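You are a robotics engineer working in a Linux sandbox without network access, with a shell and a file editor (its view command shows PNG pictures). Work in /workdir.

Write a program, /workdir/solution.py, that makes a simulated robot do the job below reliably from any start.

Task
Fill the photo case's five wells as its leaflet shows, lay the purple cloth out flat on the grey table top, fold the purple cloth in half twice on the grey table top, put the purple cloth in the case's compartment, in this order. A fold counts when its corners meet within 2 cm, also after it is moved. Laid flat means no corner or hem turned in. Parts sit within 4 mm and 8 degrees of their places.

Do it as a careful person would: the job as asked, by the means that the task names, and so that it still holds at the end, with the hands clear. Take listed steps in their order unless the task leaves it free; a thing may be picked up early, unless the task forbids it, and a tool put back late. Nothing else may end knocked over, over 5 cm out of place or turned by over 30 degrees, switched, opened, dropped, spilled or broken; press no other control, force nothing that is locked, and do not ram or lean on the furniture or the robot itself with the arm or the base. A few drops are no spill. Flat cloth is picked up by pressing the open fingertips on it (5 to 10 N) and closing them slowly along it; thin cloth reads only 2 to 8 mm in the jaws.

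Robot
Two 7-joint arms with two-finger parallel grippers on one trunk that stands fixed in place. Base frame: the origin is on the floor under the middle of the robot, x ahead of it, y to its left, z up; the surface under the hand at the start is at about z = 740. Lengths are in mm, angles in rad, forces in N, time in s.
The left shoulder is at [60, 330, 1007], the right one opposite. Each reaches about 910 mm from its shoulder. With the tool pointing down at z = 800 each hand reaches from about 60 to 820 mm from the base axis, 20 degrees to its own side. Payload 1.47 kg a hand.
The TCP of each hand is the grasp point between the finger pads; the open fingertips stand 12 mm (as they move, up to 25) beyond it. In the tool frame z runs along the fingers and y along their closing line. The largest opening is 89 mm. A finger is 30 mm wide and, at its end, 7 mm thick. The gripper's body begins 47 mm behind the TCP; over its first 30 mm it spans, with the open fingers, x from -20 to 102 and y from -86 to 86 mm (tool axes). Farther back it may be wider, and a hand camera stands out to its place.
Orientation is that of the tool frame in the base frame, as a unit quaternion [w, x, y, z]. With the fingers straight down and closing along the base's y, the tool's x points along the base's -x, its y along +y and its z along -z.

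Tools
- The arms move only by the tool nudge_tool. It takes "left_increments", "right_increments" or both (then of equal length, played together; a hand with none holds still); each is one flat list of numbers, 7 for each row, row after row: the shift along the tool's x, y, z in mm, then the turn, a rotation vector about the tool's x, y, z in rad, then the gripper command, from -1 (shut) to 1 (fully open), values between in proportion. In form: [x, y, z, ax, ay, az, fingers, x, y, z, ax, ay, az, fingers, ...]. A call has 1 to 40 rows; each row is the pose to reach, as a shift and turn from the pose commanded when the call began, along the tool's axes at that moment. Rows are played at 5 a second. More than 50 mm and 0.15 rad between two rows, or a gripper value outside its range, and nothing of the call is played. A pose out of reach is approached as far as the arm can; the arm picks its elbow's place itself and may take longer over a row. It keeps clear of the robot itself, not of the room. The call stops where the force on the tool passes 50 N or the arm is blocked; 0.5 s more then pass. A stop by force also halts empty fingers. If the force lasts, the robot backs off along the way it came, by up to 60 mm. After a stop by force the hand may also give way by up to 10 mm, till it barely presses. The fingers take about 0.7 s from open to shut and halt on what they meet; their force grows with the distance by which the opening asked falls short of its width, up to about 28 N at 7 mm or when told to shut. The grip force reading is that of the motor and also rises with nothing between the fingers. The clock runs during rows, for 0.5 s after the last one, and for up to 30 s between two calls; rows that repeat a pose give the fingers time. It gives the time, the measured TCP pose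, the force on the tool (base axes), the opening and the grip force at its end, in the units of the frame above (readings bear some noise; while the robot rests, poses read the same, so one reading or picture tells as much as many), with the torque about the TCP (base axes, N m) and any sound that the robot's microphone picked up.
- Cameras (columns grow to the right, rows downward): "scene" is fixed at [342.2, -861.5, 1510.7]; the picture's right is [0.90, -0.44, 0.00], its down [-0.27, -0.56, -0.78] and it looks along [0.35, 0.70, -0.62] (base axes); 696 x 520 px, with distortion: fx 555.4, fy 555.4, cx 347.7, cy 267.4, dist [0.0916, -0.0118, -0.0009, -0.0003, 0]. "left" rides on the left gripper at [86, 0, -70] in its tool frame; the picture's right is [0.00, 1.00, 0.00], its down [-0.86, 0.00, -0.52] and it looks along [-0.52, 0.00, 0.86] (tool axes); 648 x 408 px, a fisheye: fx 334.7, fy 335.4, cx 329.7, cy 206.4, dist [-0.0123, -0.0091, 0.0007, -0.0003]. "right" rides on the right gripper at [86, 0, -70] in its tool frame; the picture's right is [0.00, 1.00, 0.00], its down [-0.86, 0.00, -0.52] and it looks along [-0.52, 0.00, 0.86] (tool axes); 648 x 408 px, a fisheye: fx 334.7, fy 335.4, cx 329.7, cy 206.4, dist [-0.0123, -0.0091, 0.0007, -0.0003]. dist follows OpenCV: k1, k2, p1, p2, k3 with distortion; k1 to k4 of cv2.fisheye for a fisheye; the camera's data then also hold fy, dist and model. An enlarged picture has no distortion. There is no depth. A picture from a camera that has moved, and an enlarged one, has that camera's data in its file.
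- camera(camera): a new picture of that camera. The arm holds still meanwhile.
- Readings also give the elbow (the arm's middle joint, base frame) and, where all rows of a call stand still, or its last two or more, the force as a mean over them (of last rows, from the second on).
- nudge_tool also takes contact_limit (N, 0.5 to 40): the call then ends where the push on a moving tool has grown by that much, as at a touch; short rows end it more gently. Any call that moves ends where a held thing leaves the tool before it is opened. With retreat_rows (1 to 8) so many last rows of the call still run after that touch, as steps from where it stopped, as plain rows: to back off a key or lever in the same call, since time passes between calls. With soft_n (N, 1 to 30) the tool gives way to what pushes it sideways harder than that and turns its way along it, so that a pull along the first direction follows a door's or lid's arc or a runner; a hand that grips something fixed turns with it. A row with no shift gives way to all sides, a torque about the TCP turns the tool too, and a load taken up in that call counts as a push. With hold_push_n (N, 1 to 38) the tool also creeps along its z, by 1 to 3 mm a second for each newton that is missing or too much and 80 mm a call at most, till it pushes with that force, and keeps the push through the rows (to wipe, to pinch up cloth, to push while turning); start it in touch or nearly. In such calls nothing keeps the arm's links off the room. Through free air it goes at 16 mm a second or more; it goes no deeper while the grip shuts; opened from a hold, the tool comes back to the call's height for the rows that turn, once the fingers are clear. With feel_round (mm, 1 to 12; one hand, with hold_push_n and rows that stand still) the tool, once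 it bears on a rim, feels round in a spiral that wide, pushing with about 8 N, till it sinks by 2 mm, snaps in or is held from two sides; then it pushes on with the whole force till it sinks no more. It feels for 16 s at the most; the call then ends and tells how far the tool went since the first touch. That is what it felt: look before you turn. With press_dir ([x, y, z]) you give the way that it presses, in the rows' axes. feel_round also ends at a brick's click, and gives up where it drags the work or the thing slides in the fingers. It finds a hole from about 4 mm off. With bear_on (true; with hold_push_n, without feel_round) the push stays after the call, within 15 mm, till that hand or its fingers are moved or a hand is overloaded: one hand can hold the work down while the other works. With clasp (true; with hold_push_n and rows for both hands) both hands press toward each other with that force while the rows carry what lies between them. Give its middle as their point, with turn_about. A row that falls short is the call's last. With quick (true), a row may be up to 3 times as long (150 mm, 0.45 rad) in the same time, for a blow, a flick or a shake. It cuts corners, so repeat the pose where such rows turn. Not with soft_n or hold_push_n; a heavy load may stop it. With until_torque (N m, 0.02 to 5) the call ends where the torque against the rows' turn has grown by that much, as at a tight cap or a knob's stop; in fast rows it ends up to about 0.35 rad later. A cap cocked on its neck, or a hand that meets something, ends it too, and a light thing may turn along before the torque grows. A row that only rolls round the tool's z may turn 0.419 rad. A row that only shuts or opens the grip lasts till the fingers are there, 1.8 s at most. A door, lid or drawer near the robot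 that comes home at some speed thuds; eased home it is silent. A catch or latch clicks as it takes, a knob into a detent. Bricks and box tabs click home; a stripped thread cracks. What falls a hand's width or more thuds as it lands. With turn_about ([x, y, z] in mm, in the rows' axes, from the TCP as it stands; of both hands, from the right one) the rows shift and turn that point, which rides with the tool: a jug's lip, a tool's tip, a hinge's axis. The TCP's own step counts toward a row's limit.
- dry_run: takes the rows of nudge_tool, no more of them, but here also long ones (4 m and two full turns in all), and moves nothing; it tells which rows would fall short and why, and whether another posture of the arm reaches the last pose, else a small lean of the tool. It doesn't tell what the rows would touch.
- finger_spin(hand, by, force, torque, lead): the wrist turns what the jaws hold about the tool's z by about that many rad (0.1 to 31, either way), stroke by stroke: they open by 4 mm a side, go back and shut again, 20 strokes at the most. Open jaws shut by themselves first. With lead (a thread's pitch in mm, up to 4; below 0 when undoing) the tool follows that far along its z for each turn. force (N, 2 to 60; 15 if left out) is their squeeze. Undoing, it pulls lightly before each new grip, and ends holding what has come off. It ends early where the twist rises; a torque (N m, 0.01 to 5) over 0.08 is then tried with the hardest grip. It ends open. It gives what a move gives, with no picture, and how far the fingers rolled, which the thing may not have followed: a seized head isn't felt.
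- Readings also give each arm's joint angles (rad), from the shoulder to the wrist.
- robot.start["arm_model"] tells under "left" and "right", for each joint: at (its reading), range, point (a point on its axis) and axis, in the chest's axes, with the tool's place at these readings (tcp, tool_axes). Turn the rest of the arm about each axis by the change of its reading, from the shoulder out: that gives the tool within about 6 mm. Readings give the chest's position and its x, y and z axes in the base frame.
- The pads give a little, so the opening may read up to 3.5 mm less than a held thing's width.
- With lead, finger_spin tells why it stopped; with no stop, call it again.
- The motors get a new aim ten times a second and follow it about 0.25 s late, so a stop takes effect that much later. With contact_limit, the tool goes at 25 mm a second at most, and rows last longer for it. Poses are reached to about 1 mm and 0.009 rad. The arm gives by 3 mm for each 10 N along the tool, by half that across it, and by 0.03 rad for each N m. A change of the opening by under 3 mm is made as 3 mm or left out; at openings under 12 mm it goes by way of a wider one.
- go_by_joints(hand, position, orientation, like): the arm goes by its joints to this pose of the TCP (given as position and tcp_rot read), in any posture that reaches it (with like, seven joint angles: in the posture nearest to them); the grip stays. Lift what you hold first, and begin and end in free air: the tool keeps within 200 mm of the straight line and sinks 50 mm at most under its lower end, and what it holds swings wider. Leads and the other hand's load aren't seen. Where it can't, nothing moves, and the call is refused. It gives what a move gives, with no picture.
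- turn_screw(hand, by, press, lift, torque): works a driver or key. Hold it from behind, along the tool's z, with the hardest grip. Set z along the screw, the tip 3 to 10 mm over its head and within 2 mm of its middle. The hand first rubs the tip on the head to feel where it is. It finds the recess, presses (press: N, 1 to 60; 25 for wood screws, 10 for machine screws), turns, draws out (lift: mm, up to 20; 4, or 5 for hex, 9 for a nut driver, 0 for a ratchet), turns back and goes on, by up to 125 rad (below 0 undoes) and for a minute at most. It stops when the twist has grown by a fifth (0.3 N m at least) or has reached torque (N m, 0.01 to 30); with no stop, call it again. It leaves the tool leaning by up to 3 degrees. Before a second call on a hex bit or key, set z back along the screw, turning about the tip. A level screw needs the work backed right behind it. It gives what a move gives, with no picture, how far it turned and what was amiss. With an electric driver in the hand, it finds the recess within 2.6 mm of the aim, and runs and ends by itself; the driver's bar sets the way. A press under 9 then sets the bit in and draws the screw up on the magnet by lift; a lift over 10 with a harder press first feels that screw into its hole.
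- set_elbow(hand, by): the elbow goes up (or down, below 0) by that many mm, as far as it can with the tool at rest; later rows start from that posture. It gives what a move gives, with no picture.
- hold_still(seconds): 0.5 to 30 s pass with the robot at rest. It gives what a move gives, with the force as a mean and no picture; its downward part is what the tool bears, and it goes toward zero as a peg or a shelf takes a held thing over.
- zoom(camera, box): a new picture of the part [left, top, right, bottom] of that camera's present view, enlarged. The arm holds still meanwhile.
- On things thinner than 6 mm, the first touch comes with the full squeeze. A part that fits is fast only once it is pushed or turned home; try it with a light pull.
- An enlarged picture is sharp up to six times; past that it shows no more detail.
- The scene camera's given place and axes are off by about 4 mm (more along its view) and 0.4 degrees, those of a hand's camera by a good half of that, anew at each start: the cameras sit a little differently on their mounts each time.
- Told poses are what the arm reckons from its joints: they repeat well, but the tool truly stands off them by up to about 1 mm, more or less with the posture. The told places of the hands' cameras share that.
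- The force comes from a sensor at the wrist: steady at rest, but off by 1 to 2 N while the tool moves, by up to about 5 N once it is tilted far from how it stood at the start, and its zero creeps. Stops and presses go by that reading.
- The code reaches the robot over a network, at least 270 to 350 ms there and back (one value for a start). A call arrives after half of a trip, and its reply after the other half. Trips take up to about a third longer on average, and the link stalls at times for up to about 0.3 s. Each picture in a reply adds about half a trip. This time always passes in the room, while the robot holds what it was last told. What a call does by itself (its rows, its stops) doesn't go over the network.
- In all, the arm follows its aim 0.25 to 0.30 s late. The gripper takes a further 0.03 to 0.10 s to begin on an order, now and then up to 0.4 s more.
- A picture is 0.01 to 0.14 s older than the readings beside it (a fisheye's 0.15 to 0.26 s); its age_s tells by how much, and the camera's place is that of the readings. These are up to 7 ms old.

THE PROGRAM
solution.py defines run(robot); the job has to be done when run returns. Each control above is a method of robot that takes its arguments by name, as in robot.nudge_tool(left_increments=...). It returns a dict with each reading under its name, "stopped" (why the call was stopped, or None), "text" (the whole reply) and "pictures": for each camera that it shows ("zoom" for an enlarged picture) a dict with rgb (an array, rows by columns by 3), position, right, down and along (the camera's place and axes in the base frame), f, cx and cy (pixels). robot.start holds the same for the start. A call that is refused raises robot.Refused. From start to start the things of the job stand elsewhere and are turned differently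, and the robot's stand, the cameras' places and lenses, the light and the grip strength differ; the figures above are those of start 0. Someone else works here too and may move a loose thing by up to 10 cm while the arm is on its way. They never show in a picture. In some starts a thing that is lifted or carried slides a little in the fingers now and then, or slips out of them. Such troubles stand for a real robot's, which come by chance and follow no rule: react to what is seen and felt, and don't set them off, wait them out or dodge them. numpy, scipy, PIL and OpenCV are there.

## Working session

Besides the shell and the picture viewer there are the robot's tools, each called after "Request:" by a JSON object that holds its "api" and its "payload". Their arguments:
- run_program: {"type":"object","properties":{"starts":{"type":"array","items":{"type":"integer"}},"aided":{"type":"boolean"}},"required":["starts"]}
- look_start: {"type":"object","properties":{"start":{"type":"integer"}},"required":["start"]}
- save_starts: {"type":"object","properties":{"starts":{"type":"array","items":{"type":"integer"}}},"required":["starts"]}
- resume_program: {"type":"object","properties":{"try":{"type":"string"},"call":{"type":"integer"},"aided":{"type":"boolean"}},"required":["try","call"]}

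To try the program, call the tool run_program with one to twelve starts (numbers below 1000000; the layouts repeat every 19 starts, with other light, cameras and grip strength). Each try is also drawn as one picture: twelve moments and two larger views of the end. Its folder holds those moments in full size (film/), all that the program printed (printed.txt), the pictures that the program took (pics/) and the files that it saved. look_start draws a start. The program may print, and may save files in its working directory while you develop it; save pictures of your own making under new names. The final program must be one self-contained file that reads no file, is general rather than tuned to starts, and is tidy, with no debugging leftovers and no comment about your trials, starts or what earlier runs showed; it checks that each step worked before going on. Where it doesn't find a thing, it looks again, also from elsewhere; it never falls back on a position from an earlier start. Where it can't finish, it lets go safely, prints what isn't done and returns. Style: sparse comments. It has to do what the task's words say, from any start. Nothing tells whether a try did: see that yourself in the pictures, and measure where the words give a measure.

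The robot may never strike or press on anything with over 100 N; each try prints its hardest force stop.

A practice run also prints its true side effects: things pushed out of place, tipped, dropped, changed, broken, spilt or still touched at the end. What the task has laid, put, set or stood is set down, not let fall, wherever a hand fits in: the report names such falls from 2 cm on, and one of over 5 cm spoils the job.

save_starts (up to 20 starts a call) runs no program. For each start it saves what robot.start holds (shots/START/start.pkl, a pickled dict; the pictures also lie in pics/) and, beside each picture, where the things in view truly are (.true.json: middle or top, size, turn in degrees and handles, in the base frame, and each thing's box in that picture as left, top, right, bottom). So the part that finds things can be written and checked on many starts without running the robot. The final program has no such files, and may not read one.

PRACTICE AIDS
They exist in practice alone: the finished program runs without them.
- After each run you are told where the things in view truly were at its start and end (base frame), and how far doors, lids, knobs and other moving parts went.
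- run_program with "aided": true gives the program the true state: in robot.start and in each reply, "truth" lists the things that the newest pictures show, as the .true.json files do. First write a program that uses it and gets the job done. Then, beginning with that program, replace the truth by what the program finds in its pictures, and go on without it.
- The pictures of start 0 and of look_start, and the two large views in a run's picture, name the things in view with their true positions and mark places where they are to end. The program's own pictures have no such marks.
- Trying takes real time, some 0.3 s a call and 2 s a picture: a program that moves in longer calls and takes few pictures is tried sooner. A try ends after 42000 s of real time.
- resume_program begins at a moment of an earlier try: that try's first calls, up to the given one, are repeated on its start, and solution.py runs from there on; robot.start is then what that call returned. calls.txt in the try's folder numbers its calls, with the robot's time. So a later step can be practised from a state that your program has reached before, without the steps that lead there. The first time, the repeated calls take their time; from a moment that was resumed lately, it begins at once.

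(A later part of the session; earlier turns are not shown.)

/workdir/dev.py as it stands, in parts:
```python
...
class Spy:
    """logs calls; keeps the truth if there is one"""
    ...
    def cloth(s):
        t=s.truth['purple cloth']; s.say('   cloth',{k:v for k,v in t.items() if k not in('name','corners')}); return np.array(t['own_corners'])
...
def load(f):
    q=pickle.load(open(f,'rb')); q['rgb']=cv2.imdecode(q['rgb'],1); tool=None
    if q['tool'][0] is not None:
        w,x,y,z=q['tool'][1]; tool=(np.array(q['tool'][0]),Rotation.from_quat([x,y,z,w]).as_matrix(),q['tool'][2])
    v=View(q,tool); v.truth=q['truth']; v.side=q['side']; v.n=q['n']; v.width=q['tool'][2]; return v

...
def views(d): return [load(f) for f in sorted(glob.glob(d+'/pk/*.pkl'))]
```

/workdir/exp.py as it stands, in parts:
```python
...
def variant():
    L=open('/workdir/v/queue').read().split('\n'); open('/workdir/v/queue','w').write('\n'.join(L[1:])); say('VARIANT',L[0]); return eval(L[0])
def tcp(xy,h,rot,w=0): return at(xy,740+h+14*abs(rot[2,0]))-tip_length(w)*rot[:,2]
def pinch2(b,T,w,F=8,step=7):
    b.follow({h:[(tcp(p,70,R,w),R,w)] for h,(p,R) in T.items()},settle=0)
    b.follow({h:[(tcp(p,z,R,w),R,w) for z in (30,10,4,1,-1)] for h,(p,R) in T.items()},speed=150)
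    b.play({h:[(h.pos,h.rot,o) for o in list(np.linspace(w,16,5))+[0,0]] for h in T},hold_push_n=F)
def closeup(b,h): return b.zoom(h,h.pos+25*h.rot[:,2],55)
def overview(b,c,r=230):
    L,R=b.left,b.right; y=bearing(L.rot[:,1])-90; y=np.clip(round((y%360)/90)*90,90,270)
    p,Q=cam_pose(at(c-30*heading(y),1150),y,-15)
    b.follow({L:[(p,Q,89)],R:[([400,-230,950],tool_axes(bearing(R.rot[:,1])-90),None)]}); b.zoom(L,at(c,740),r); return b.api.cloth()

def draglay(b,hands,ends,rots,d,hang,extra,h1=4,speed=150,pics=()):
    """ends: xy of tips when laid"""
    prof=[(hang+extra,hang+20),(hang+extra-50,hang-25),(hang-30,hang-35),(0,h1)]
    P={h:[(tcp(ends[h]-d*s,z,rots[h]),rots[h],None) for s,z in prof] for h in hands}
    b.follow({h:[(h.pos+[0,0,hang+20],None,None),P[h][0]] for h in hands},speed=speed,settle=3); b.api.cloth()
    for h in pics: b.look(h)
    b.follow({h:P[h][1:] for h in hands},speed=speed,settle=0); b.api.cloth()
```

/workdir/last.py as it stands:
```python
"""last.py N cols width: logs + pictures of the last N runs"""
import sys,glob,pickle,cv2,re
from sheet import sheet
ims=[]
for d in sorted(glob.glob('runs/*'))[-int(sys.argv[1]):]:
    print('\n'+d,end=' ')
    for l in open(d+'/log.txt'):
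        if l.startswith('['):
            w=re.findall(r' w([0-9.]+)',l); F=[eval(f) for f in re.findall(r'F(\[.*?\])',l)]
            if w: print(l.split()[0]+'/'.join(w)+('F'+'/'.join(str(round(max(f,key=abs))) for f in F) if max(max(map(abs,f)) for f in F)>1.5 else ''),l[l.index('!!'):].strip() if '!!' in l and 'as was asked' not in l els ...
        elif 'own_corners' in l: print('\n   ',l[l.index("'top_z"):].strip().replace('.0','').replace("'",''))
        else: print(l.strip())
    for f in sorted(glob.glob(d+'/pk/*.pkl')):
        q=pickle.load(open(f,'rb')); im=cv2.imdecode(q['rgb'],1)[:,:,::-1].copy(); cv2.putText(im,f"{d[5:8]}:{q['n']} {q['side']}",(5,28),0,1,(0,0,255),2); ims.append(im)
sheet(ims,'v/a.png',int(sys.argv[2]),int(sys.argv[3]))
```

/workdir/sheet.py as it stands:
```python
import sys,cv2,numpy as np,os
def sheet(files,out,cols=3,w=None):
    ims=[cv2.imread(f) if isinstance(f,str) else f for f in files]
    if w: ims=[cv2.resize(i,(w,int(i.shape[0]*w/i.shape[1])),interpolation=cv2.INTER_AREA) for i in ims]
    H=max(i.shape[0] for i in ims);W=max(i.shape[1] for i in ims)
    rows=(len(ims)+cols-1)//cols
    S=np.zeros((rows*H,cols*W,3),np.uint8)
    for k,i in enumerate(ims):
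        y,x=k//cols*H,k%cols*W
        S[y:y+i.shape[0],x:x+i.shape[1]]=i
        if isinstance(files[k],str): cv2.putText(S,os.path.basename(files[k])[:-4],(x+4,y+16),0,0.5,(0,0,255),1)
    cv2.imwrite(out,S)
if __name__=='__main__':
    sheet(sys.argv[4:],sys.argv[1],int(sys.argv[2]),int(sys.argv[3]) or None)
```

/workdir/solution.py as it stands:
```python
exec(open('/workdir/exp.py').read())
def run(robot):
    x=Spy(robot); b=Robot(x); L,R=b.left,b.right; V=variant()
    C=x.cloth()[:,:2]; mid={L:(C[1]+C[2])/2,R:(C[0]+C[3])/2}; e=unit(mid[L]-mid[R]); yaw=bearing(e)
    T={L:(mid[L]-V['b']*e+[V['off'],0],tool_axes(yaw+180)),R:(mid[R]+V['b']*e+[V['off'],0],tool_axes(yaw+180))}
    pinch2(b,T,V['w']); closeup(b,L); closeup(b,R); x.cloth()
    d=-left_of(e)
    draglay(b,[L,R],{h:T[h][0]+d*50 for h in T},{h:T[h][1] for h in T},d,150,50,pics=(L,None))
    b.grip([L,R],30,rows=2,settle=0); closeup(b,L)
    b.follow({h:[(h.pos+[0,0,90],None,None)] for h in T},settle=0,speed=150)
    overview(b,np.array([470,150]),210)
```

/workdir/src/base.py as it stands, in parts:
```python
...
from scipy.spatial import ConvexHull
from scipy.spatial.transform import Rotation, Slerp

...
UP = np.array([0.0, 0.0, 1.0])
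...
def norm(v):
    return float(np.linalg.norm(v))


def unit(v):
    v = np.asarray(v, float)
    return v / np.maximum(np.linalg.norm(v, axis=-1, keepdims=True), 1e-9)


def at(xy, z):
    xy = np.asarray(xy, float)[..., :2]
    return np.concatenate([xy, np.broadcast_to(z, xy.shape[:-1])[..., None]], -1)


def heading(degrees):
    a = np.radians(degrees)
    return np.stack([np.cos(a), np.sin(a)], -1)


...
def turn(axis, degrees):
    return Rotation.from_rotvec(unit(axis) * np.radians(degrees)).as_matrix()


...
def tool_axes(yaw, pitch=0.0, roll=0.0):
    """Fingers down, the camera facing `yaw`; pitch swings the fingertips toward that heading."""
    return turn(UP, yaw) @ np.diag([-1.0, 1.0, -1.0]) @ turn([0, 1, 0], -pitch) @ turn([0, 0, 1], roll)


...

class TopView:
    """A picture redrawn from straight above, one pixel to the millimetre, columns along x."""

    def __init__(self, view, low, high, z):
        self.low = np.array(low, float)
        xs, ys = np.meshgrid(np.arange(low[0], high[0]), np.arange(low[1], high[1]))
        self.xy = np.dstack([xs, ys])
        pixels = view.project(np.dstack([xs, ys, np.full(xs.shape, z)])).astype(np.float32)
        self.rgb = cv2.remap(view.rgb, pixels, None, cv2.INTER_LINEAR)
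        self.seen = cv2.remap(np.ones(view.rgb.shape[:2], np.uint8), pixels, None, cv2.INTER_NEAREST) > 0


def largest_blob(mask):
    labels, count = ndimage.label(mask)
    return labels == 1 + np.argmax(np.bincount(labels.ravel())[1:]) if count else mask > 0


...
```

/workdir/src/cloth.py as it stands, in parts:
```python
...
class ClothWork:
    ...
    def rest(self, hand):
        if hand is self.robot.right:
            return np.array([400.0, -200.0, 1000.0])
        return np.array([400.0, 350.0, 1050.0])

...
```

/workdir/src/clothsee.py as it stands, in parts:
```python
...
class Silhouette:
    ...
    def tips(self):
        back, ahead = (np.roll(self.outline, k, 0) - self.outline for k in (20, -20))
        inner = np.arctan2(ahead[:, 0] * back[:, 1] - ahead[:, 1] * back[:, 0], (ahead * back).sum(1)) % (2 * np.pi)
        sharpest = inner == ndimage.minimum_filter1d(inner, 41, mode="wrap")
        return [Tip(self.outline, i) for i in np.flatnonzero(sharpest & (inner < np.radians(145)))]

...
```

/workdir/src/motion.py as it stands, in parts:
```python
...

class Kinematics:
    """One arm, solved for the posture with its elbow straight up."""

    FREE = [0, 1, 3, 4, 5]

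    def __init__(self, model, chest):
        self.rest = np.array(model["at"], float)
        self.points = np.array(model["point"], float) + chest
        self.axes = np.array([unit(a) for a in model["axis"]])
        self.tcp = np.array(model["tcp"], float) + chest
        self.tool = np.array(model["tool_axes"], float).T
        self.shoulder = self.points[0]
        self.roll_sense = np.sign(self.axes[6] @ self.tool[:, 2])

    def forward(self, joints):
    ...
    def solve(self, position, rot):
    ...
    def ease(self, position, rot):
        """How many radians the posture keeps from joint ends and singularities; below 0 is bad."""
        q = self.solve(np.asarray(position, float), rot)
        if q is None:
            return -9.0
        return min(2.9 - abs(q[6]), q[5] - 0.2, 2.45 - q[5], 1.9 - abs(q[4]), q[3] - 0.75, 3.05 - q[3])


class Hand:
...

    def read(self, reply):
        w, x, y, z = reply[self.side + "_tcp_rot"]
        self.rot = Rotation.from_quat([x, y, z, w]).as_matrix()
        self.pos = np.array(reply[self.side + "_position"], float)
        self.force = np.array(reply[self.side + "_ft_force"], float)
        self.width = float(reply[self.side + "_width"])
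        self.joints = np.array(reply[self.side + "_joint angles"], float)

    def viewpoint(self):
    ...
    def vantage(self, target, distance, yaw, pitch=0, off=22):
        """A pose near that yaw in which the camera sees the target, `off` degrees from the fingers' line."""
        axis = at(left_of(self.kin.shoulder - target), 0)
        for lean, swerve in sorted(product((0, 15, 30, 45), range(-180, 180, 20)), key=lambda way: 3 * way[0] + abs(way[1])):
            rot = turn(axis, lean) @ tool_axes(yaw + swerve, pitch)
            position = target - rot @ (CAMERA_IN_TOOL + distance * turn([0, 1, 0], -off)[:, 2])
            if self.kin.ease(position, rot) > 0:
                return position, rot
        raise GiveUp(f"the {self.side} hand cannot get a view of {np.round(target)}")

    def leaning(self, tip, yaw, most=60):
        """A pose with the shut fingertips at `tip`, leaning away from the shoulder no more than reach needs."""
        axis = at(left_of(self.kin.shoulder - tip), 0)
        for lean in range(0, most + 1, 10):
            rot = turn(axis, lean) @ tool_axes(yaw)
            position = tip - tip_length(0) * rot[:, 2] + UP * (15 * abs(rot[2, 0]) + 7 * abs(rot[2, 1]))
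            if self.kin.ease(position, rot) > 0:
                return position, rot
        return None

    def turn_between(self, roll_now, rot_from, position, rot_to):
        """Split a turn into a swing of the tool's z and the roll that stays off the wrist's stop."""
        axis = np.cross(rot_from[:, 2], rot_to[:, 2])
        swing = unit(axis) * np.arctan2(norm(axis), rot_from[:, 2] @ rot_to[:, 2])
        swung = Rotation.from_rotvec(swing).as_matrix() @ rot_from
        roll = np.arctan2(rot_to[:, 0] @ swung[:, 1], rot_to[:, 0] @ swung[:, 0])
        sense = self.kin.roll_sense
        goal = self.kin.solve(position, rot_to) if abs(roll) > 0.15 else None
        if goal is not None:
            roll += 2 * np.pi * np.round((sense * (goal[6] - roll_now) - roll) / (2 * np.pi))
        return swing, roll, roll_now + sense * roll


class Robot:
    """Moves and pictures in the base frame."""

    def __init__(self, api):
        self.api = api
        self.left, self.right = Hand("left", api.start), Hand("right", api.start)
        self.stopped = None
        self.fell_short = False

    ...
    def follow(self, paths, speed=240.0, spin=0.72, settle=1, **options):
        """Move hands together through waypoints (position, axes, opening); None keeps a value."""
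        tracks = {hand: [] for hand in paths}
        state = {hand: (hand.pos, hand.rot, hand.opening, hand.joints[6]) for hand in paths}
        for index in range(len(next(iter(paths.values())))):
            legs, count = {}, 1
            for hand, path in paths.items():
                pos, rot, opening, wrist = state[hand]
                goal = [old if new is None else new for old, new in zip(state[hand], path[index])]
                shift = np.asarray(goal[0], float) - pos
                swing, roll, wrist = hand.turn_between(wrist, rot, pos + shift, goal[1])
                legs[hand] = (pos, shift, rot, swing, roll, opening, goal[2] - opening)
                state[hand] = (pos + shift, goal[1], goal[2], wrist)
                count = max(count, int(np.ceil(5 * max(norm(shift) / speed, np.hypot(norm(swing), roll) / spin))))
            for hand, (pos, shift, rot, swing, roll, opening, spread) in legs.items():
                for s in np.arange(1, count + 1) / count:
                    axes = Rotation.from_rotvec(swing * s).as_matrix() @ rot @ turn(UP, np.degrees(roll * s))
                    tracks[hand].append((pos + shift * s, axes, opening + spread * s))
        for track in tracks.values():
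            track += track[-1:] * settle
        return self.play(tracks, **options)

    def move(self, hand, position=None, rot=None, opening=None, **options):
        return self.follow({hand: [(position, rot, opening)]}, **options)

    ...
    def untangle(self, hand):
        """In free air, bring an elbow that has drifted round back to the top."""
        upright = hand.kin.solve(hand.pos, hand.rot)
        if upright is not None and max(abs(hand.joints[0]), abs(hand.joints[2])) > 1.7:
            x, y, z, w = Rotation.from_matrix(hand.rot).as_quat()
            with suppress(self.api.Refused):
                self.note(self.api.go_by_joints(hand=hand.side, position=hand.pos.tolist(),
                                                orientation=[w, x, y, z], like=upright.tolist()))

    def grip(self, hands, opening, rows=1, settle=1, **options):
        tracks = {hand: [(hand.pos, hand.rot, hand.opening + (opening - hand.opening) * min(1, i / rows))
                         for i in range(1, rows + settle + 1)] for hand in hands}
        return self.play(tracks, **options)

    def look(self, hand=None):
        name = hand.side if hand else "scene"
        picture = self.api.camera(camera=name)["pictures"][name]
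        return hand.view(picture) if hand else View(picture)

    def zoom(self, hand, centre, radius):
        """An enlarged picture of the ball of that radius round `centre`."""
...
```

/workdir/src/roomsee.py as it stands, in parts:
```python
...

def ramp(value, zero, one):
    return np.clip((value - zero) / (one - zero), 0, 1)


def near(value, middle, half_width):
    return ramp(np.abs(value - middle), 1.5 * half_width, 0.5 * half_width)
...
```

```bash
cd /workdir; python last.py 2 6 320
```

```text
runs/023_start8 VARIANT dict(w=46,b=22,off=0)

    top_z: 753, own_corners: [[324, -17, 745], [312, 305, 741], [651, 328, 741], [664, -9, 741]], lies_open: 0.95}
[1]46.0/46.5  [2]46.0/46.8F4/3  [3]5.5/4.5F8/8  
    top_z: 763, own_corners: [[347, -24, 742], [333, 315, 741], [634, 329, 741], [647, -10, 741]], lies_open: 0.87}
[6]2.0/2.0  
    top_z: 925, own_corners: [[339, -23, 750], [326, 311, 757], [325, 316, 757], [340, -16, 752]], lies_open: 0.1}
[9]2.0/2.0  
    top_z: 760, own_corners: [[390, -22, 744], [384, 305, 741], [387, 321, 741], [397, -18, 741]], lies_open: 0.49}
[10]30.0/30.0  [12]30.0/30.0  [13]88.8/30.0  
    top_z: 757, own_corners: [[389, -22, 744], [384, 305, 741], [387, 321, 741], [397, -18, 741]], lies_open: 0.5}

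runs/024_start8 VARIANT dict(w=60,b=22,off=5)

    top_z: 753, own_corners: [[324, -17, 745], [312, 305, 741], [651, 328, 741], [664, -9, 741]], lies_open: 0.95}
[1]60.0/59.5  [2]60.5/60.0F4/4  [3]2.5/9.2F7/8  
    top_z: 760, own_corners: [[362, -33, 743], [335, 309, 741], [635, 325, 741], [643, -14, 741]], lies_open: 0.85}
[6]2.5/2.5  
    top_z: 924, own_corners: [[342, -28, 755], [336, 306, 755], [337, 311, 754], [348, -25, 763]], lies_open: 09}
[9]2.5/2.8F0/6  
    top_z: 761, own_corners: [[407, -30, 742], [383, 306, 741], [387, 311, 741], [422, -27, 741]], lies_open: 0.46}
[10]30.5/29.5  [12]30.5/29.5  [13]88.8/29.5  
    top_z: 756, own_corners: [[406, -30, 743], [381, 306, 741], [387, 310, 741], [422, -27, 741]], lies_open: 0.49}
```

View /workdir/v/a.png

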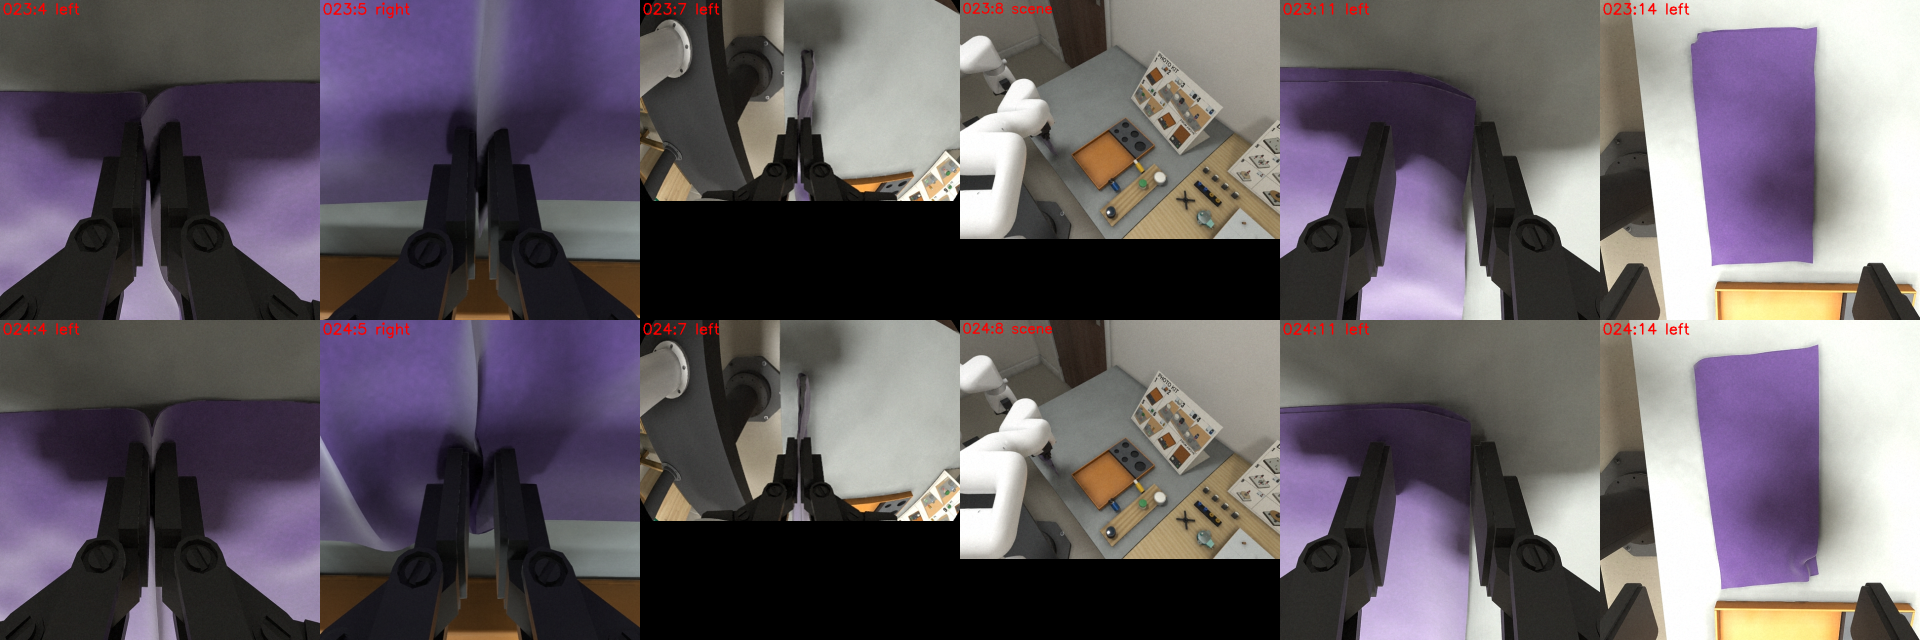

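```bash
cd /workdir
cat > v/mid2_exp.py <<'E'
exec(open('/workdir/exp.py').read())
def run(robot):
    x=Spy(robot); b=Robot(x); L,R=b.left,b.right; V=variant()
    y=148+V['off']
    if V['n']==2:
        T={L:(np.array([532.,y]),tool_axes(180,20)),R:(np.array([412.,y]),tool_axes(0,5))}
        b.move(L,tcp(T[L][0],70,T[L][1]),T[L][1],settle=0)
    else: T={L:(np.array([V['x'],y]),tool_axes(180,0))}
    pinch2(b,T,V['w'],V.get('F',8)); x.cloth()
    for h in T: closeup(b,h)
    d=np.array([0,-1.])
    if V['n']==1: b.move(R,*R.vantage(np.array([470,260,830.]),420,30,25,25),settle=0)
    draglay(b,list(T),{h:T[h][0]+d*80 for h in T},{h:T[h][1] for h in T},d,150,50,h1=10,pics=(L,R))
    b.grip(list(T),34,rows=2,settle=0); closeup(b,L)
    b.follow({h:[(h.pos+[0,0,90],None,None)] for h in T},settle=0,speed=150)
    b.move(R,[400,-230,950],settle=0)
    overview(b,np.array([470,130]),150)
E
cp v/mid2_exp.py solution.py; cat > v/queue <<'E'
dict(n=2,w=48,off=0)
dict(n=1,w=48,off=0,x=462.)
E
```

```text
(no output)
```

Request:
{"api": "resume_program", "payload": {"try": "023_start8", "call": 56, "aided": true}}

```text
start 8: the program ran to its end; ended at 199 s after 16 calls; force stops 0; side effects: none; picture: runs/025_start8/film.png
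truly, at the start (base frame, mm): orange photo case middle [563.0, -163.0, 753.0], turned 89.0 degrees; puck light middle [625.0, -403.0, 765.0], turned -148.0 degrees; macro lens middle [373.0, -375.0, 768.0], turned -90.0 degrees; ball head middle [455.0, -292.0, 766.0], turned -69.0 degrees; putty pot middle [549.0, -375.0, 767.0], turned -90.0 degrees; lens spray middle [597.0, -299.0, 762.0], turned -177.0 degrees; purple cloth middle [420.0, 127.0, 758.0], its own corners [[447.0, 248.0, 741.0], [481.0, 125.0, 741.0], [297.0, 87.0, 760.0], [389.0, 33.0, 790.0]], 24% lying open; grey table top top [699.0, -10.0, 740.0], turned 90.0 degrees; case's compartment top [507.0, -162.0, 745.0], turned 89.0 degrees; narrow plywood board middle [505.0, -375.0, 744.0], turned -90.0 degrees
truly, at the end (base frame, mm): orange photo case middle [563.0, -163.0, 753.0], turned 89.0 degrees; puck light middle [625.0, -403.0, 765.0], turned -148.0 degrees; macro lens middle [373.0, -375.0, 768.0], turned -90.0 degrees; ball head middle [455.0, -292.0, 766.0], turned -69.0 degrees; putty pot middle [549.0, -375.0, 767.0], turned -90.0 degrees; lens spray middle [597.0, -299.0, 762.0], turned -177.0 degrees; purple cloth middle [457.0, 136.0, 743.0], its own corners [[385.0, 198.0, 741.0], [358.0, 213.0, 741.0], [360.0, 217.0, 741.0], [399.0, 217.0, 741.0]], 29% lying open; grey table top top [699.0, -10.0, 740.0], turned 90.0 degrees; case's compartment top [507.0, -162.0, 745.0], turned 89.0 degrees; narrow plywood board middle [505.0, -375.0, 744.0], turned -90.0 degrees; cross coupler middle [645.0, -535.0, 753.0], turned -45.0 degrees
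```

Request:
{"api": "resume_program", "payload": {"try": "023_start8", "call": 56, "aided": true}}

```text
start 8: the program ran to its end; ended at 197 s after 15 calls; force stops 0; side effects: none; picture: runs/026_start8/film.png
truly, at the start (base frame, mm): orange photo case middle [563.0, -163.0, 753.0], turned 89.0 degrees; puck light middle [625.0, -403.0, 765.0], turned -148.0 degrees; macro lens middle [373.0, -375.0, 768.0], turned -90.0 degrees; ball head middle [455.0, -292.0, 766.0], turned -69.0 degrees; putty pot middle [549.0, -375.0, 767.0], turned -90.0 degrees; lens spray middle [597.0, -299.0, 762.0], turned -177.0 degrees; purple cloth middle [420.0, 127.0, 758.0], its own corners [[447.0, 248.0, 741.0], [481.0, 125.0, 741.0], [297.0, 87.0, 760.0], [389.0, 33.0, 790.0]], 24% lying open; grey table top top [699.0, -10.0, 740.0], turned 90.0 degrees; case's compartment top [507.0, -162.0, 745.0], turned 89.0 degrees; narrow plywood board middle [505.0, -375.0, 744.0], turned -90.0 degrees
truly, at the end (base frame, mm): orange photo case middle [563.0, -163.0, 753.0], turned 89.0 degrees; puck light middle [625.0, -403.0, 765.0], turned -148.0 degrees; macro lens middle [373.0, -375.0, 768.0], turned -90.0 degrees; ball head middle [455.0, -292.0, 766.0], turned -69.0 degrees; putty pot middle [549.0, -375.0, 767.0], turned -90.0 degrees; lens spray middle [597.0, -299.0, 762.0], turned -177.0 degrees; purple cloth middle [466.0, 146.0, 749.0], its own corners [[376.0, 188.0, 741.0], [376.0, 218.0, 748.0], [380.0, 211.0, 759.0], [434.0, 198.0, 743.0]], 26% lying open; grey table top top [699.0, -10.0, 740.0], turned 90.0 degrees; case's compartment top [507.0, -162.0, 745.0], turned 89.0 degrees; narrow plywood board middle [505.0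, -375.0, 744.0], turned -90.0 degrees; cross coupler middle [645.0, -535.0, 753.0], turned -45.0 degrees
```

```bash
cd /workdir; python last.py 2 6 320
```

```text
runs/025_start8 VARIANT dict(n=2,w=48,off=0)
[1]88.8  [2]47.5/47.5  [3]48.0/48.0F4/4  [4]3.5/4.5F9/9  
    top_z: 761, own_corners: [[389, 0, 745], [381, 299, 741], [389, 302, 741], [393, 4, 741]], lies_open: 0.44}
[7]3.5/2.5  
    top_z: 921, own_corners: [[398, 243, 756], [381, 273, 758], [370, 277, 747], [405, 264, 745]], lies_open: 07}
[10]3.5/2.5  
    top_z: 769, own_corners: [[385, 198, 741], [359, 213, 741], [360, 217, 741], [399, 217, 741]], lies_open: 0.27}
[11]33.5/33.5  [13]33.5/33.5  [14]33.5  [15]88.5/33.5  
    top_z: 762, own_corners: [[385, 198, 741], [358, 213, 741], [360, 217, 741], [399, 217, 741]], lies_open: 0.29}

runs/026_start8 VARIANT dict(n=1,w=48,off=0,x=462.)
[1]47.5  [2]48.0F5  [3]5.5F8  
    top_z: 774, own_corners: [[369, 10, 743], [371, 291, 741], [381, 298, 741], [377, 12, 741]], lies_open: 0.44}
[5]30.0  [6]2.0  
    top_z: 922, own_corners: [[401, 259, 750], [382, 301, 766], [385, 303, 751], [442, 237, 746]], lies_open: 0.1}
[9]2.0  
    top_z: 769, own_corners: [[378, 185, 741], [380, 210, 747], [382, 203, 757], [436, 193, 744]], lies_open: 0.25}
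[10]34.0  [12]34.0  [13]30.0  [14]88.8/30.0  
    top_z: 768, own_corners: [[376, 188, 741], [376, 218, 748], [380, 211, 759], [434, 198, 743]], lies_open: 0.26}
```

View /workdir/v/a.png

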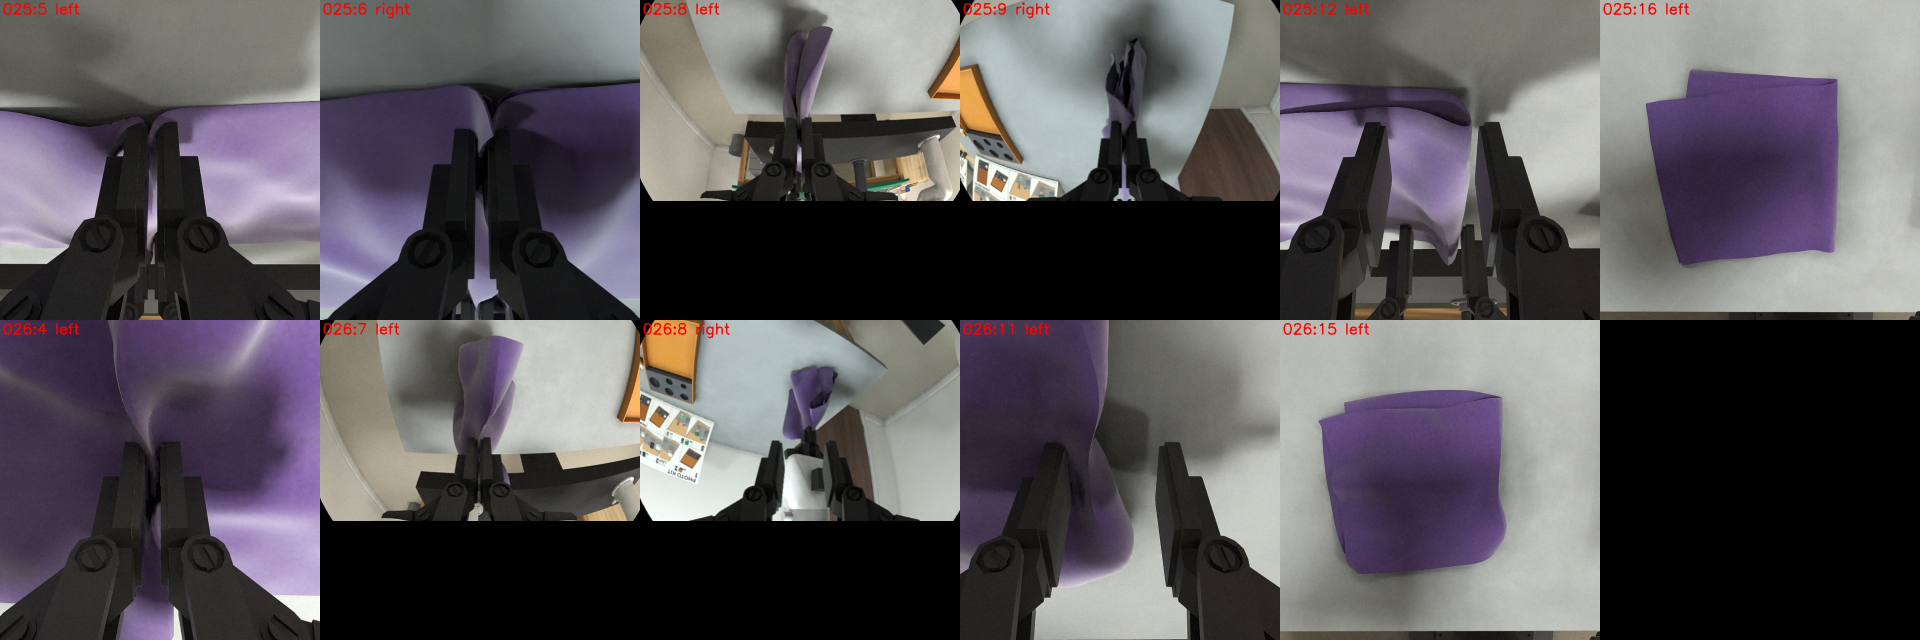

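```bash
cd /workdir
python - <<'E'
exec(open('dev.py').read())
v=views('runs/025_start8')[-1]
s=Silhouette(TopView(v,[300,-50],[650,300],750)); print([t.xy.round() for t in s.tips()])
v=views('runs/023_start8')[-1]
s=Silhouette(TopView(v,[300,-80],[650,380],744)); print([t.xy.round() for t in s.tips()])
E
cat > v/tr_exp.py <<'E'
exec(open('/workdir/exp.py').read())
def run(robot):
    x=Spy(robot); b=Robot(x); L,R=b.left,b.right; V=variant()
    v=b.zoom(L,at([470,130],740),150); t=sorted([t.xy for t in Silhouette(TopView(v,[300,-50],[650,300],750)).tips()],key=lambda p:p[1])[:2]
    p=(t[0]+t[1])/2+[0,V['a']]; Q=tool_axes(180)
    b.move(L,[400,400,1050],settle=0)
    pinch2(b,{R:(p,Q)},V['w']); closeup(b,R); x.cloth()
    end=np.array([507,-266+36.])
    if V['low']: way=[(p+[10,-30],75),([507,-60],75),([507,-170],60),(end,16)]
    else: way=[(p,200),([507,-60],200),([507,-90],150),(end,16)]
    P=[(tcp(np.array(q),z,Q),Q,None) for q,z in way]
    b.follow({R:P[:2]},speed=120,settle=0); b.look(R); x.cloth()
    b.follow({R:P[2:]},speed=120,settle=0); b.look(R); x.cloth()
    b.grip([R],36,rows=2,settle=0); closeup(b,R)
    b.move(R,R.pos+[0,0,90],settle=0,speed=150)
    b.move(R,*R.vantage(at([507,-162],750),380,180,-15,18)); b.zoom(R,at([507,-162],750),140); x.cloth()
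E
cp v/tr_exp.py solution.py; cat > v/queue <<'E'
dict(w=50,a=10,low=1)
dict(w=50,a=18,low=0)
E
```

```text
[array([548.,  58.]), array([557., 195.]), array([527., 240.]), array([365., 215.]), array([380.,  54.])]
[array([557., -12.]), array([544., 327.]), array([387., 321.]), array([388., -18.])]
```

Request:
{"api": "resume_program", "payload": {"try": "025_start8", "call": 72, "aided": true}}

```text
start 8: the program ran to its end; ended at 227 s after 16 calls; force stops 0; side effects: none; picture: runs/027_start8/film.png
truly, at the start (base frame, mm): orange photo case middle [563.0, -163.0, 753.0], turned 89.0 degrees; puck light middle [625.0, -403.0, 765.0], turned -148.0 degrees; macro lens middle [373.0, -375.0, 768.0], turned -90.0 degrees; ball head middle [455.0, -292.0, 766.0], turned -69.0 degrees; putty pot middle [549.0, -375.0, 767.0], turned -90.0 degrees; lens spray middle [597.0, -299.0, 762.0], turned -177.0 degrees; purple cloth middle [420.0, 127.0, 758.0], its own corners [[447.0, 248.0, 741.0], [481.0, 125.0, 741.0], [297.0, 87.0, 760.0], [389.0, 33.0, 790.0]], 24% lying open; grey table top top [699.0, -10.0, 740.0], turned 90.0 degrees; case's compartment top [507.0, -162.0, 745.0], turned 89.0 degrees; narrow plywood board middle [505.0, -375.0, 744.0], turned -90.0 degrees
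truly, at the end (base frame, mm): orange photo case middle [563.0, -163.0, 753.0], turned 89.0 degrees; puck light middle [625.0, -403.0, 765.0], turned -148.0 degrees; macro lens middle [373.0, -375.0, 768.0], turned -90.0 degrees; ball head middle [455.0, -292.0, 766.0], turned -69.0 degrees; putty pot middle [549.0, -375.0, 767.0], turned -90.0 degrees; lens spray middle [597.0, -299.0, 762.0], turned -177.0 degrees; purple cloth middle [501.0, -167.0, 748.0], its own corners [[425.0, -103.0, 746.0], [404.0, -87.0, 746.0], [407.0, -81.0, 746.0], [438.0, -91.0, 746.0]], 28% lying open; grey table top top [699.0, -10.0, 740.0], turned 90.0 degrees; case's compartment top [507.0, -162.0, 745.0], turned 89.0 degrees; narrow plywood board middle [505.0, -375.0, 744.0], turned -90.0 degrees
```

Request:
{"api": "resume_program", "payload": {"try": "025_start8", "call": 72, "aided": true}}

```text
start 8: the program ran to its end; ended at 233 s after 16 calls; force stops 0; side effects: none; picture: runs/028_start8/film.png
truly, at the start (base frame, mm): orange photo case middle [563.0, -163.0, 753.0], turned 89.0 degrees; puck light middle [625.0, -403.0, 765.0], turned -148.0 degrees; macro lens middle [373.0, -375.0, 768.0], turned -90.0 degrees; ball head middle [455.0, -292.0, 766.0], turned -69.0 degrees; putty pot middle [549.0, -375.0, 767.0], turned -90.0 degrees; lens spray middle [597.0, -299.0, 762.0], turned -177.0 degrees; purple cloth middle [420.0, 127.0, 758.0], its own corners [[447.0, 248.0, 741.0], [481.0, 125.0, 741.0], [297.0, 87.0, 760.0], [389.0, 33.0, 790.0]], 24% lying open; grey table top top [699.0, -10.0, 740.0], turned 90.0 degrees; case's compartment top [507.0, -162.0, 745.0], turned 89.0 degrees; narrow plywood board middle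 [505.0, -375.0, 744.0], turned -90.0 degrees
truly, at the end (base frame, mm): orange photo case middle [563.0, -163.0, 753.0], turned 89.0 degrees; puck light middle [625.0, -403.0, 765.0], turned -148.0 degrees; macro lens middle [373.0, -375.0, 768.0], turned -90.0 degrees; ball head middle [455.0, -292.0, 766.0], turned -69.0 degrees; putty pot middle [549.0, -375.0, 767.0], turned -90.0 degrees; lens spray middle [597.0, -299.0, 762.0], turned -177.0 degrees; purple cloth middle [495.0, -177.0, 751.0], its own corners [[400.0, -123.0, 746.0], [408.0, -101.0, 746.0], [400.0, -105.0, 746.0], [434.0, -102.0, 746.0]], 26% lying open; grey table top top [699.0, -10.0, 740.0], turned 90.0 degrees; case's compartment top [507.0, -162.0, 745.0], turned 89.0 degrees; narrow plywood board middle [505.0, -375.0, 744.0], turned -90.0 degrees
```

```bash
cd /workdir; python last.py 2 6 320
```

```text
runs/027_start8 VARIANT dict(w=50,a=10,low=1)
[2]88.5  [3]48.5  [4]48.5  [5]49.2F4  [6]2.5F8  
    top_z: 774, own_corners: [[383, 186, 741], [357, 199, 741], [359, 205, 741], [397, 206, 741]], lies_open: 0.26}
[8]2.5  
    top_z: 834, own_corners: [[417, 21, 741], [391, 31, 741], [392, 38, 741], [429, 39, 741]], lies_open: 0.21}
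[10]2.5  
    top_z: 788, own_corners: [[425, -103, 746], [405, -87, 746], [407, -81, 746], [439, -91, 746]], lies_open: 0.26}
[12]35.5  [14]35.5  [15]35.5  
    top_z: 768, own_corners: [[425, -103, 746], [404, -87, 746], [407, -81, 746], [438, -91, 746]], lies_open: 0.28}

runs/028_start8 VARIANT dict(w=50,a=18,low=0)
[2]88.5  [3]48.5  [4]48.5  [5]48.8F4  [6]3.5F7  
    top_z: 783, own_corners: [[382, 185, 741], [357, 191, 741], [360, 203, 741], [396, 205, 741]], lies_open: 0.25}
[8]2.8  
    top_z: 965, own_corners: [[435, -112, 800], [413, -38, 816], [401, -55, 812], [425, -66, 804]], lies_open: 09}
[10]2.8  
    top_z: 800, own_corners: [[400, -123, 746], [409, -101, 746], [401, -105, 746], [434, -103, 746]], lies_open: 0.24}
[12]36.0  [14]36.0  [15]36.0  
    top_z: 780, own_corners: [[400, -123, 746], [408, -101, 746], [400, -105, 746], [434, -102, 746]], lies_open: 0.26}
```

View /workdir/v/a.png

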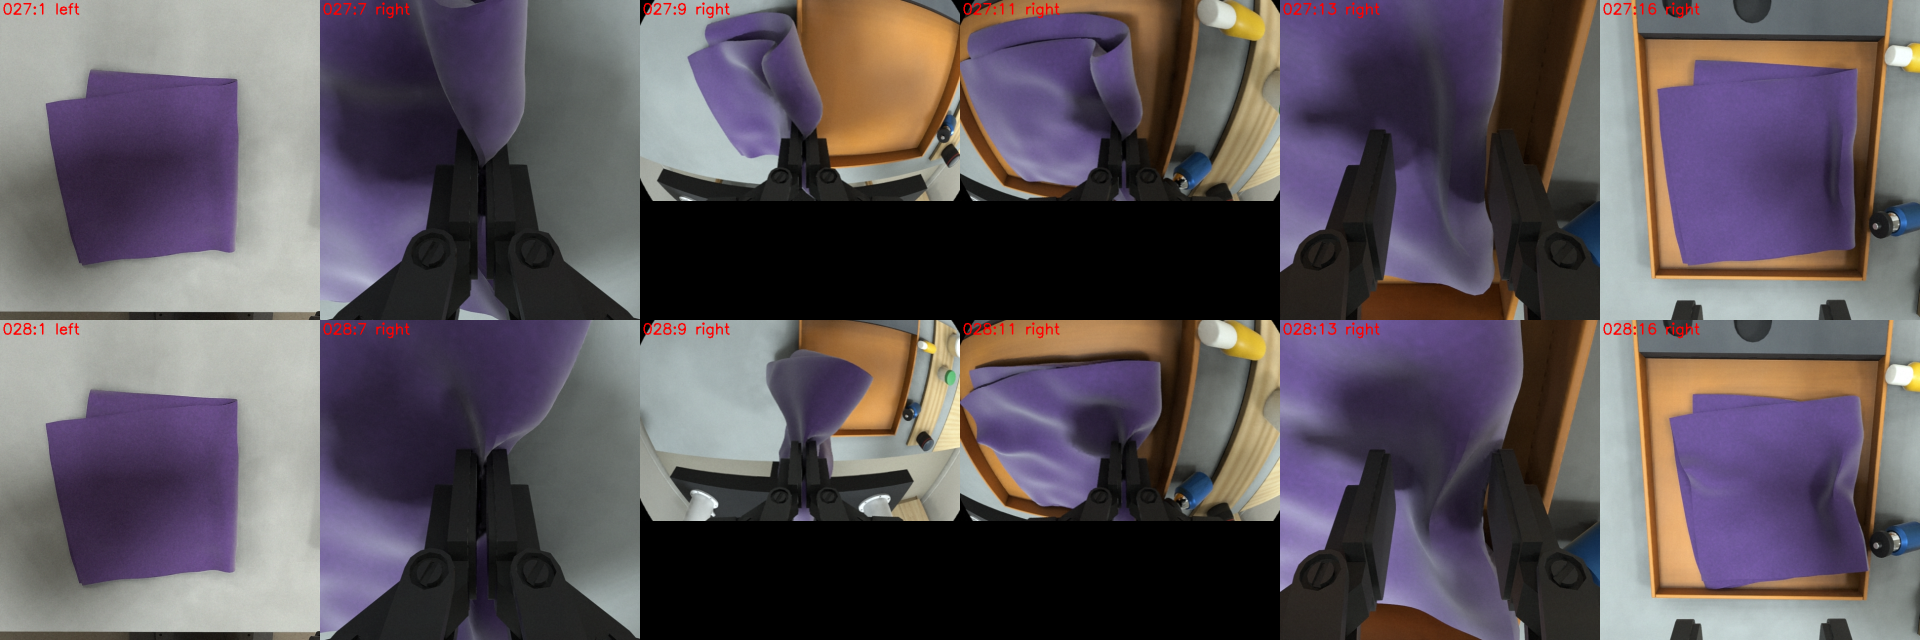

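```bash
cd /workdir
cp src/motion.py v/motion_old.py
python - <<'E'
s=open('src/motion.py').read()
i=s.index('class Kinematics'); j=s.index('    def read(self, reply)')
s=s[:i]+'''UPPER_ARM, FOREARM, WRIST = (52.5, 293.0), (77.5, 342.5), (76.0, 246.0)
TOOL_BALLS = np.array([[0, 0, 5, 18], [0, 35, -55, 30], [0, -35, -55, 30], [0, 25, -120, 42], [0, -25, -120, 42], [-35, 0, -104, 22],
                       [92, 0, -85, 24], [55, 0, -95, 22], [0, 0, -180, 55], [0, 0, -240, 55]], float)


def dot(a, b):
    return (a * b).sum(-1)


class Posture:
    """An arm with its elbow straight up, for one pose of the tool or a stack of them."""

    def __init__(self, hand, position, rot):
        self.shoulder, self.position, self.rot = hand.shoulder, np.asarray(position, float), rot
        upper, fore, along = np.hypot(*UPPER_ARM), np.hypot(*FOREARM), rot[..., 2]
        back = self.position - WRIST[1] * along - hand.shoulder
        hinge = unit(np.cross(UP, back))
        for _ in range(6):
            self.wrist = back + WRIST[0] * unit(np.cross(hinge, along))
            out, length = unit(at(self.wrist, 0)), np.linalg.norm(self.wrist, axis=-1)
            slope = np.arccos(self.wrist[..., 2] / length)
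            lift, drop = (np.arccos(np.clip((a * a + length ** 2 - b * b) / (2 * a * length), -1, 1))
                          for a, b in ((upper, fore), (fore, upper)))
            tilt = slope + drop + np.arctan2(*FOREARM)
            self.forearm = at(out * np.sin(tilt)[..., None], np.cos(tilt))
            hinge = unit(np.cross(self.forearm, along))
        self.elbow = upper * at(out * np.sin(slope - lift)[..., None], np.cos(slope - lift))
        level, lean = np.cross(UP, out), slope - lift - np.arctan2(*UPPER_ARM)
        twist = np.arctan2(dot(np.cross(level, hinge), self.forearm), dot(level, hinge))
        bend = np.arccos(np.clip(dot(self.forearm, along), -1, 1))
        self.roll = np.arctan2(-dot(hinge, rot[..., 0]), -dot(hinge, rot[..., 1]))
        self.joints = np.stack([hand.sense * np.arctan2(out[..., 1], out[..., 0]), lean, 0 * lean, tilt - lean,
                                hand.sense * twist, bend, hand.sense * self.roll], -1)
        # Radians to spare before a joint's end or a singularity.
        self.ease = np.min([2.9 - np.abs(self.roll), bend - 0.1 - 0.2 * np.abs(twist), 2.45 - bend, 1.9 - np.abs(twist),
                            tilt - lean - 0.75, 3.05 - tilt + lean], axis=0)

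    @cached_property
    def balls(self):
        """Rows of centre and radius that cover the arm: the gripper first, the upper arm last."""
        arm = [(self.wrist - reach * self.forearm, 60) for reach in range(0, 301, 60)]
        arm += [(self.elbow * share, 75) for share in (1, 0.66, 0.33, 0)]
        return np.vstack([np.c_[self.position + TOOL_BALLS[:, :3] @ self.rot.T, TOOL_BALLS[:, 3]],
                          [np.r_[self.shoulder + centre, radius] for centre, radius in arm]])


def ball_gap(first, second):
    return float((np.linalg.norm(first[:, None, :3] - second[:, :3], axis=2) - first[:, 3:] - second[:, 3]).min())


class Hand:
    def __init__(self, side, start):
        self.side = side
        model = start["arm_model"][side]
        self.shoulder, self.sense = np.add(model["point"][0], start["chest position"]), np.sign(model["axis"][0][2])
        self.mount, self.cast = np.zeros(6), np.zeros(3)
        self.lens = start["pictures"][side]
        self.read(start)
        self.opening = self.width

'''+s[j:]
s=s.replace('''        self.joints = np.array(reply[self.side + "_joint angles"], float)
''','''        self.elbow = np.array(reply[self.side + "_elbow"], float) - self.shoulder
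        self.joints = np.array(reply[self.side + "_joint angles"], float)
        self.roll = self.sense * self.joints[6]

    def reaches(self, position, rot, spare=0.0):
        return Posture(self, position, rot).ease > spare
''')
s=s.replace('self.kin.shoulder','self.shoulder').replace('self.kin.ease(position, rot) > 0','self.reaches(position, rot)')
i=s.index('    def leaning('); j=s.index('    def turn_between')
s=s[:i]+s[j:]
i=s.index('        sense = self.kin.roll_sense'); j=s.index('class Robot')
s=s[:i]+'''        if abs(roll) > 0.15:
            roll += 2 * np.pi * np.round((Posture(self, position, rot_to).roll - roll_now - roll) / (2 * np.pi))
        return swing, roll, roll_now + roll


'''+s[j:]
s=s.replace('hand.opening, hand.joints[6])','hand.opening, hand.roll)')
s=s.replace('''        upright = hand.kin.solve(hand.pos, hand.rot)
        if upright is not None and max(abs(hand.joints[0]), abs(hand.joints[2])) > 1.7:''','''        upright = Posture(hand, hand.pos, hand.rot)
        if norm(hand.elbow - upright.elbow) > 110 or abs(hand.joints[2]) > 1.3:''').replace('like=upright.tolist()','like=upright.joints.tolist()')
open('src/motion.py','w').write(s)
E
cat > t6.py <<'E'
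exec(open('dev.py').read())
ns=dict(globals()); exec(open('v/motion_old.py').read(),ns)
s=pickle.load(open('shots/0/start.pkl','rb')); rng=np.random.default_rng(0)
for side in('left','right'):
    h=Hand(side,s); o=ns['Hand'](side,s); errs=[]; dis=0; t=0
    for i in range(400):
        p=rng.uniform([200,-450,760],[800,450,1150]); R=turn(at(heading(rng.uniform(0,360)),0),rng.uniform(0,50))@tool_axes(rng.uniform(0,360))
        t0=time.time(); P=Posture(h,p,R); t+=time.time()-t0; e=o.kin.ease(p,R)
        if P.ease>0:
            tcp,tool,_,_=o.kin.forward(P.joints); errs.append([norm(tcp-p),np.abs(tool-R).max()])
        dis+=(e>0)!=(P.ease>0)
    print(side,len(errs),np.percentile(errs,[50,95,100],axis=0).round(3).tolist(),dis,t/400)
    print([ (r,round(float(Posture(h,h.shoulder+[r,0,785-1007],tool_axes(180)).ease),2)) for r in (180,200,220,240,260,300,680,700,720)])
E
python t6.py
```

```text
left 216 [[0.749, 0.0], [1.083, 0.0], [140.957, 0.0]] 5 0.0004417794942855835
[(180, -0.2), (200, -0.14), (220, -0.07), (240, -0.0), (260, 0.07), (300, 0.2), (680, 0.4), (700, 0.2), (720, -0.12)]
right 204 [[0.755, 0.0], [1.03, 0.0], [147.085, 0.0]] 5 0.0004513883590698242
[(180, -0.2), (200, -0.14), (220, -0.07), (240, -0.0), (260, 0.07), (300, 0.2), (680, 0.4), (700, 0.2), (720, -0.12)]
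```

```bash
cd /workdir && python - <<'E'
s=open('src/motion.py').read()
s=s.replace('''            hinge = unit(np.cross(self.forearm, along))
''','''            level, square = np.cross(UP, out), np.cross(self.forearm, along)
            # A nearly straight wrist keeps its hinge level; the elbow makes up for the rest.
            straight = ramp(np.linalg.norm(square, axis=-1, keepdims=True), 0.35, 0.15)
            before, hinge = hinge, unit(square + 0.2 * straight * level)
''')
s=s.replace("level, lean = np.cross(UP, out), slope - lift - np.arctan2(*UPPER_ARM)","lean = slope - lift - np.arctan2(*UPPER_ARM)")
s=s.replace("bend = np.arccos(np.clip(dot(self.forearm, along), -1, 1))","bend = np.arctan2(dot(square, hinge), dot(self.forearm, along))")
s=s.replace('''        self.ease = np.min([2.9 - np.abs(self.roll), bend - 0.1 - 0.2 * np.abs(twist), 2.45 - bend, 1.9 - np.abs(twist),
                            tilt - lean - 0.75, 3.05 - tilt + lean], axis=0)''','''        self.ease = np.min([2.9 - np.abs(self.roll), bend + 0.08 - np.minimum(np.abs(twist), 0.3), 2.45 - bend, 1.9 - np.abs(twist),
                            tilt - lean - 0.75, 3.05 - tilt + lean, 100 * dot(before, hinge) - 99], axis=0)''')
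s=s.replace('''def dot(a, b):
    return (a * b).sum(-1)


''','')
open('src/motion.py','w').write(s)
s=open('src/roomsee.py').read()
r='''def ramp(value, zero, one):
    return np.clip((value - zero) / (one - zero), 0, 1)


'''
open('src/roomsee.py','w').write(s.replace(r,''))
s=open('src/base.py').read()
s=s.replace('def at(xy, z):','''def dot(a, b):
    return (a * b).sum(-1)


'''+r+'def at(xy, z):').replace('Rotation, Slerp','Rotation')
i=s.index('class TopView'); j=s.index('def largest_blob')
s=s[:i]+s[j:]
open('src/base.py','w').write(s)
E
python t6.py
```

```text
left 216 [[0.749, 0.0], [1.782, 0.0], [14.609, 0.082]] 5 0.0005304062366485596
[(180, -0.2), (200, -0.14), (220, -0.07), (240, -0.0), (260, 0.07), (300, 0.2), (680, 0.4), (700, 0.2), (720, -0.12)]
right 198 [[0.754, 0.0], [0.86, 0.0], [6.475, 0.021]] 1 0.0005736970901489258
[(180, -0.2), (200, -0.14), (220, -0.07), (240, -0.0), (260, 0.07), (300, 0.2), (680, 0.4), (700, 0.2), (720, -0.12)]
```

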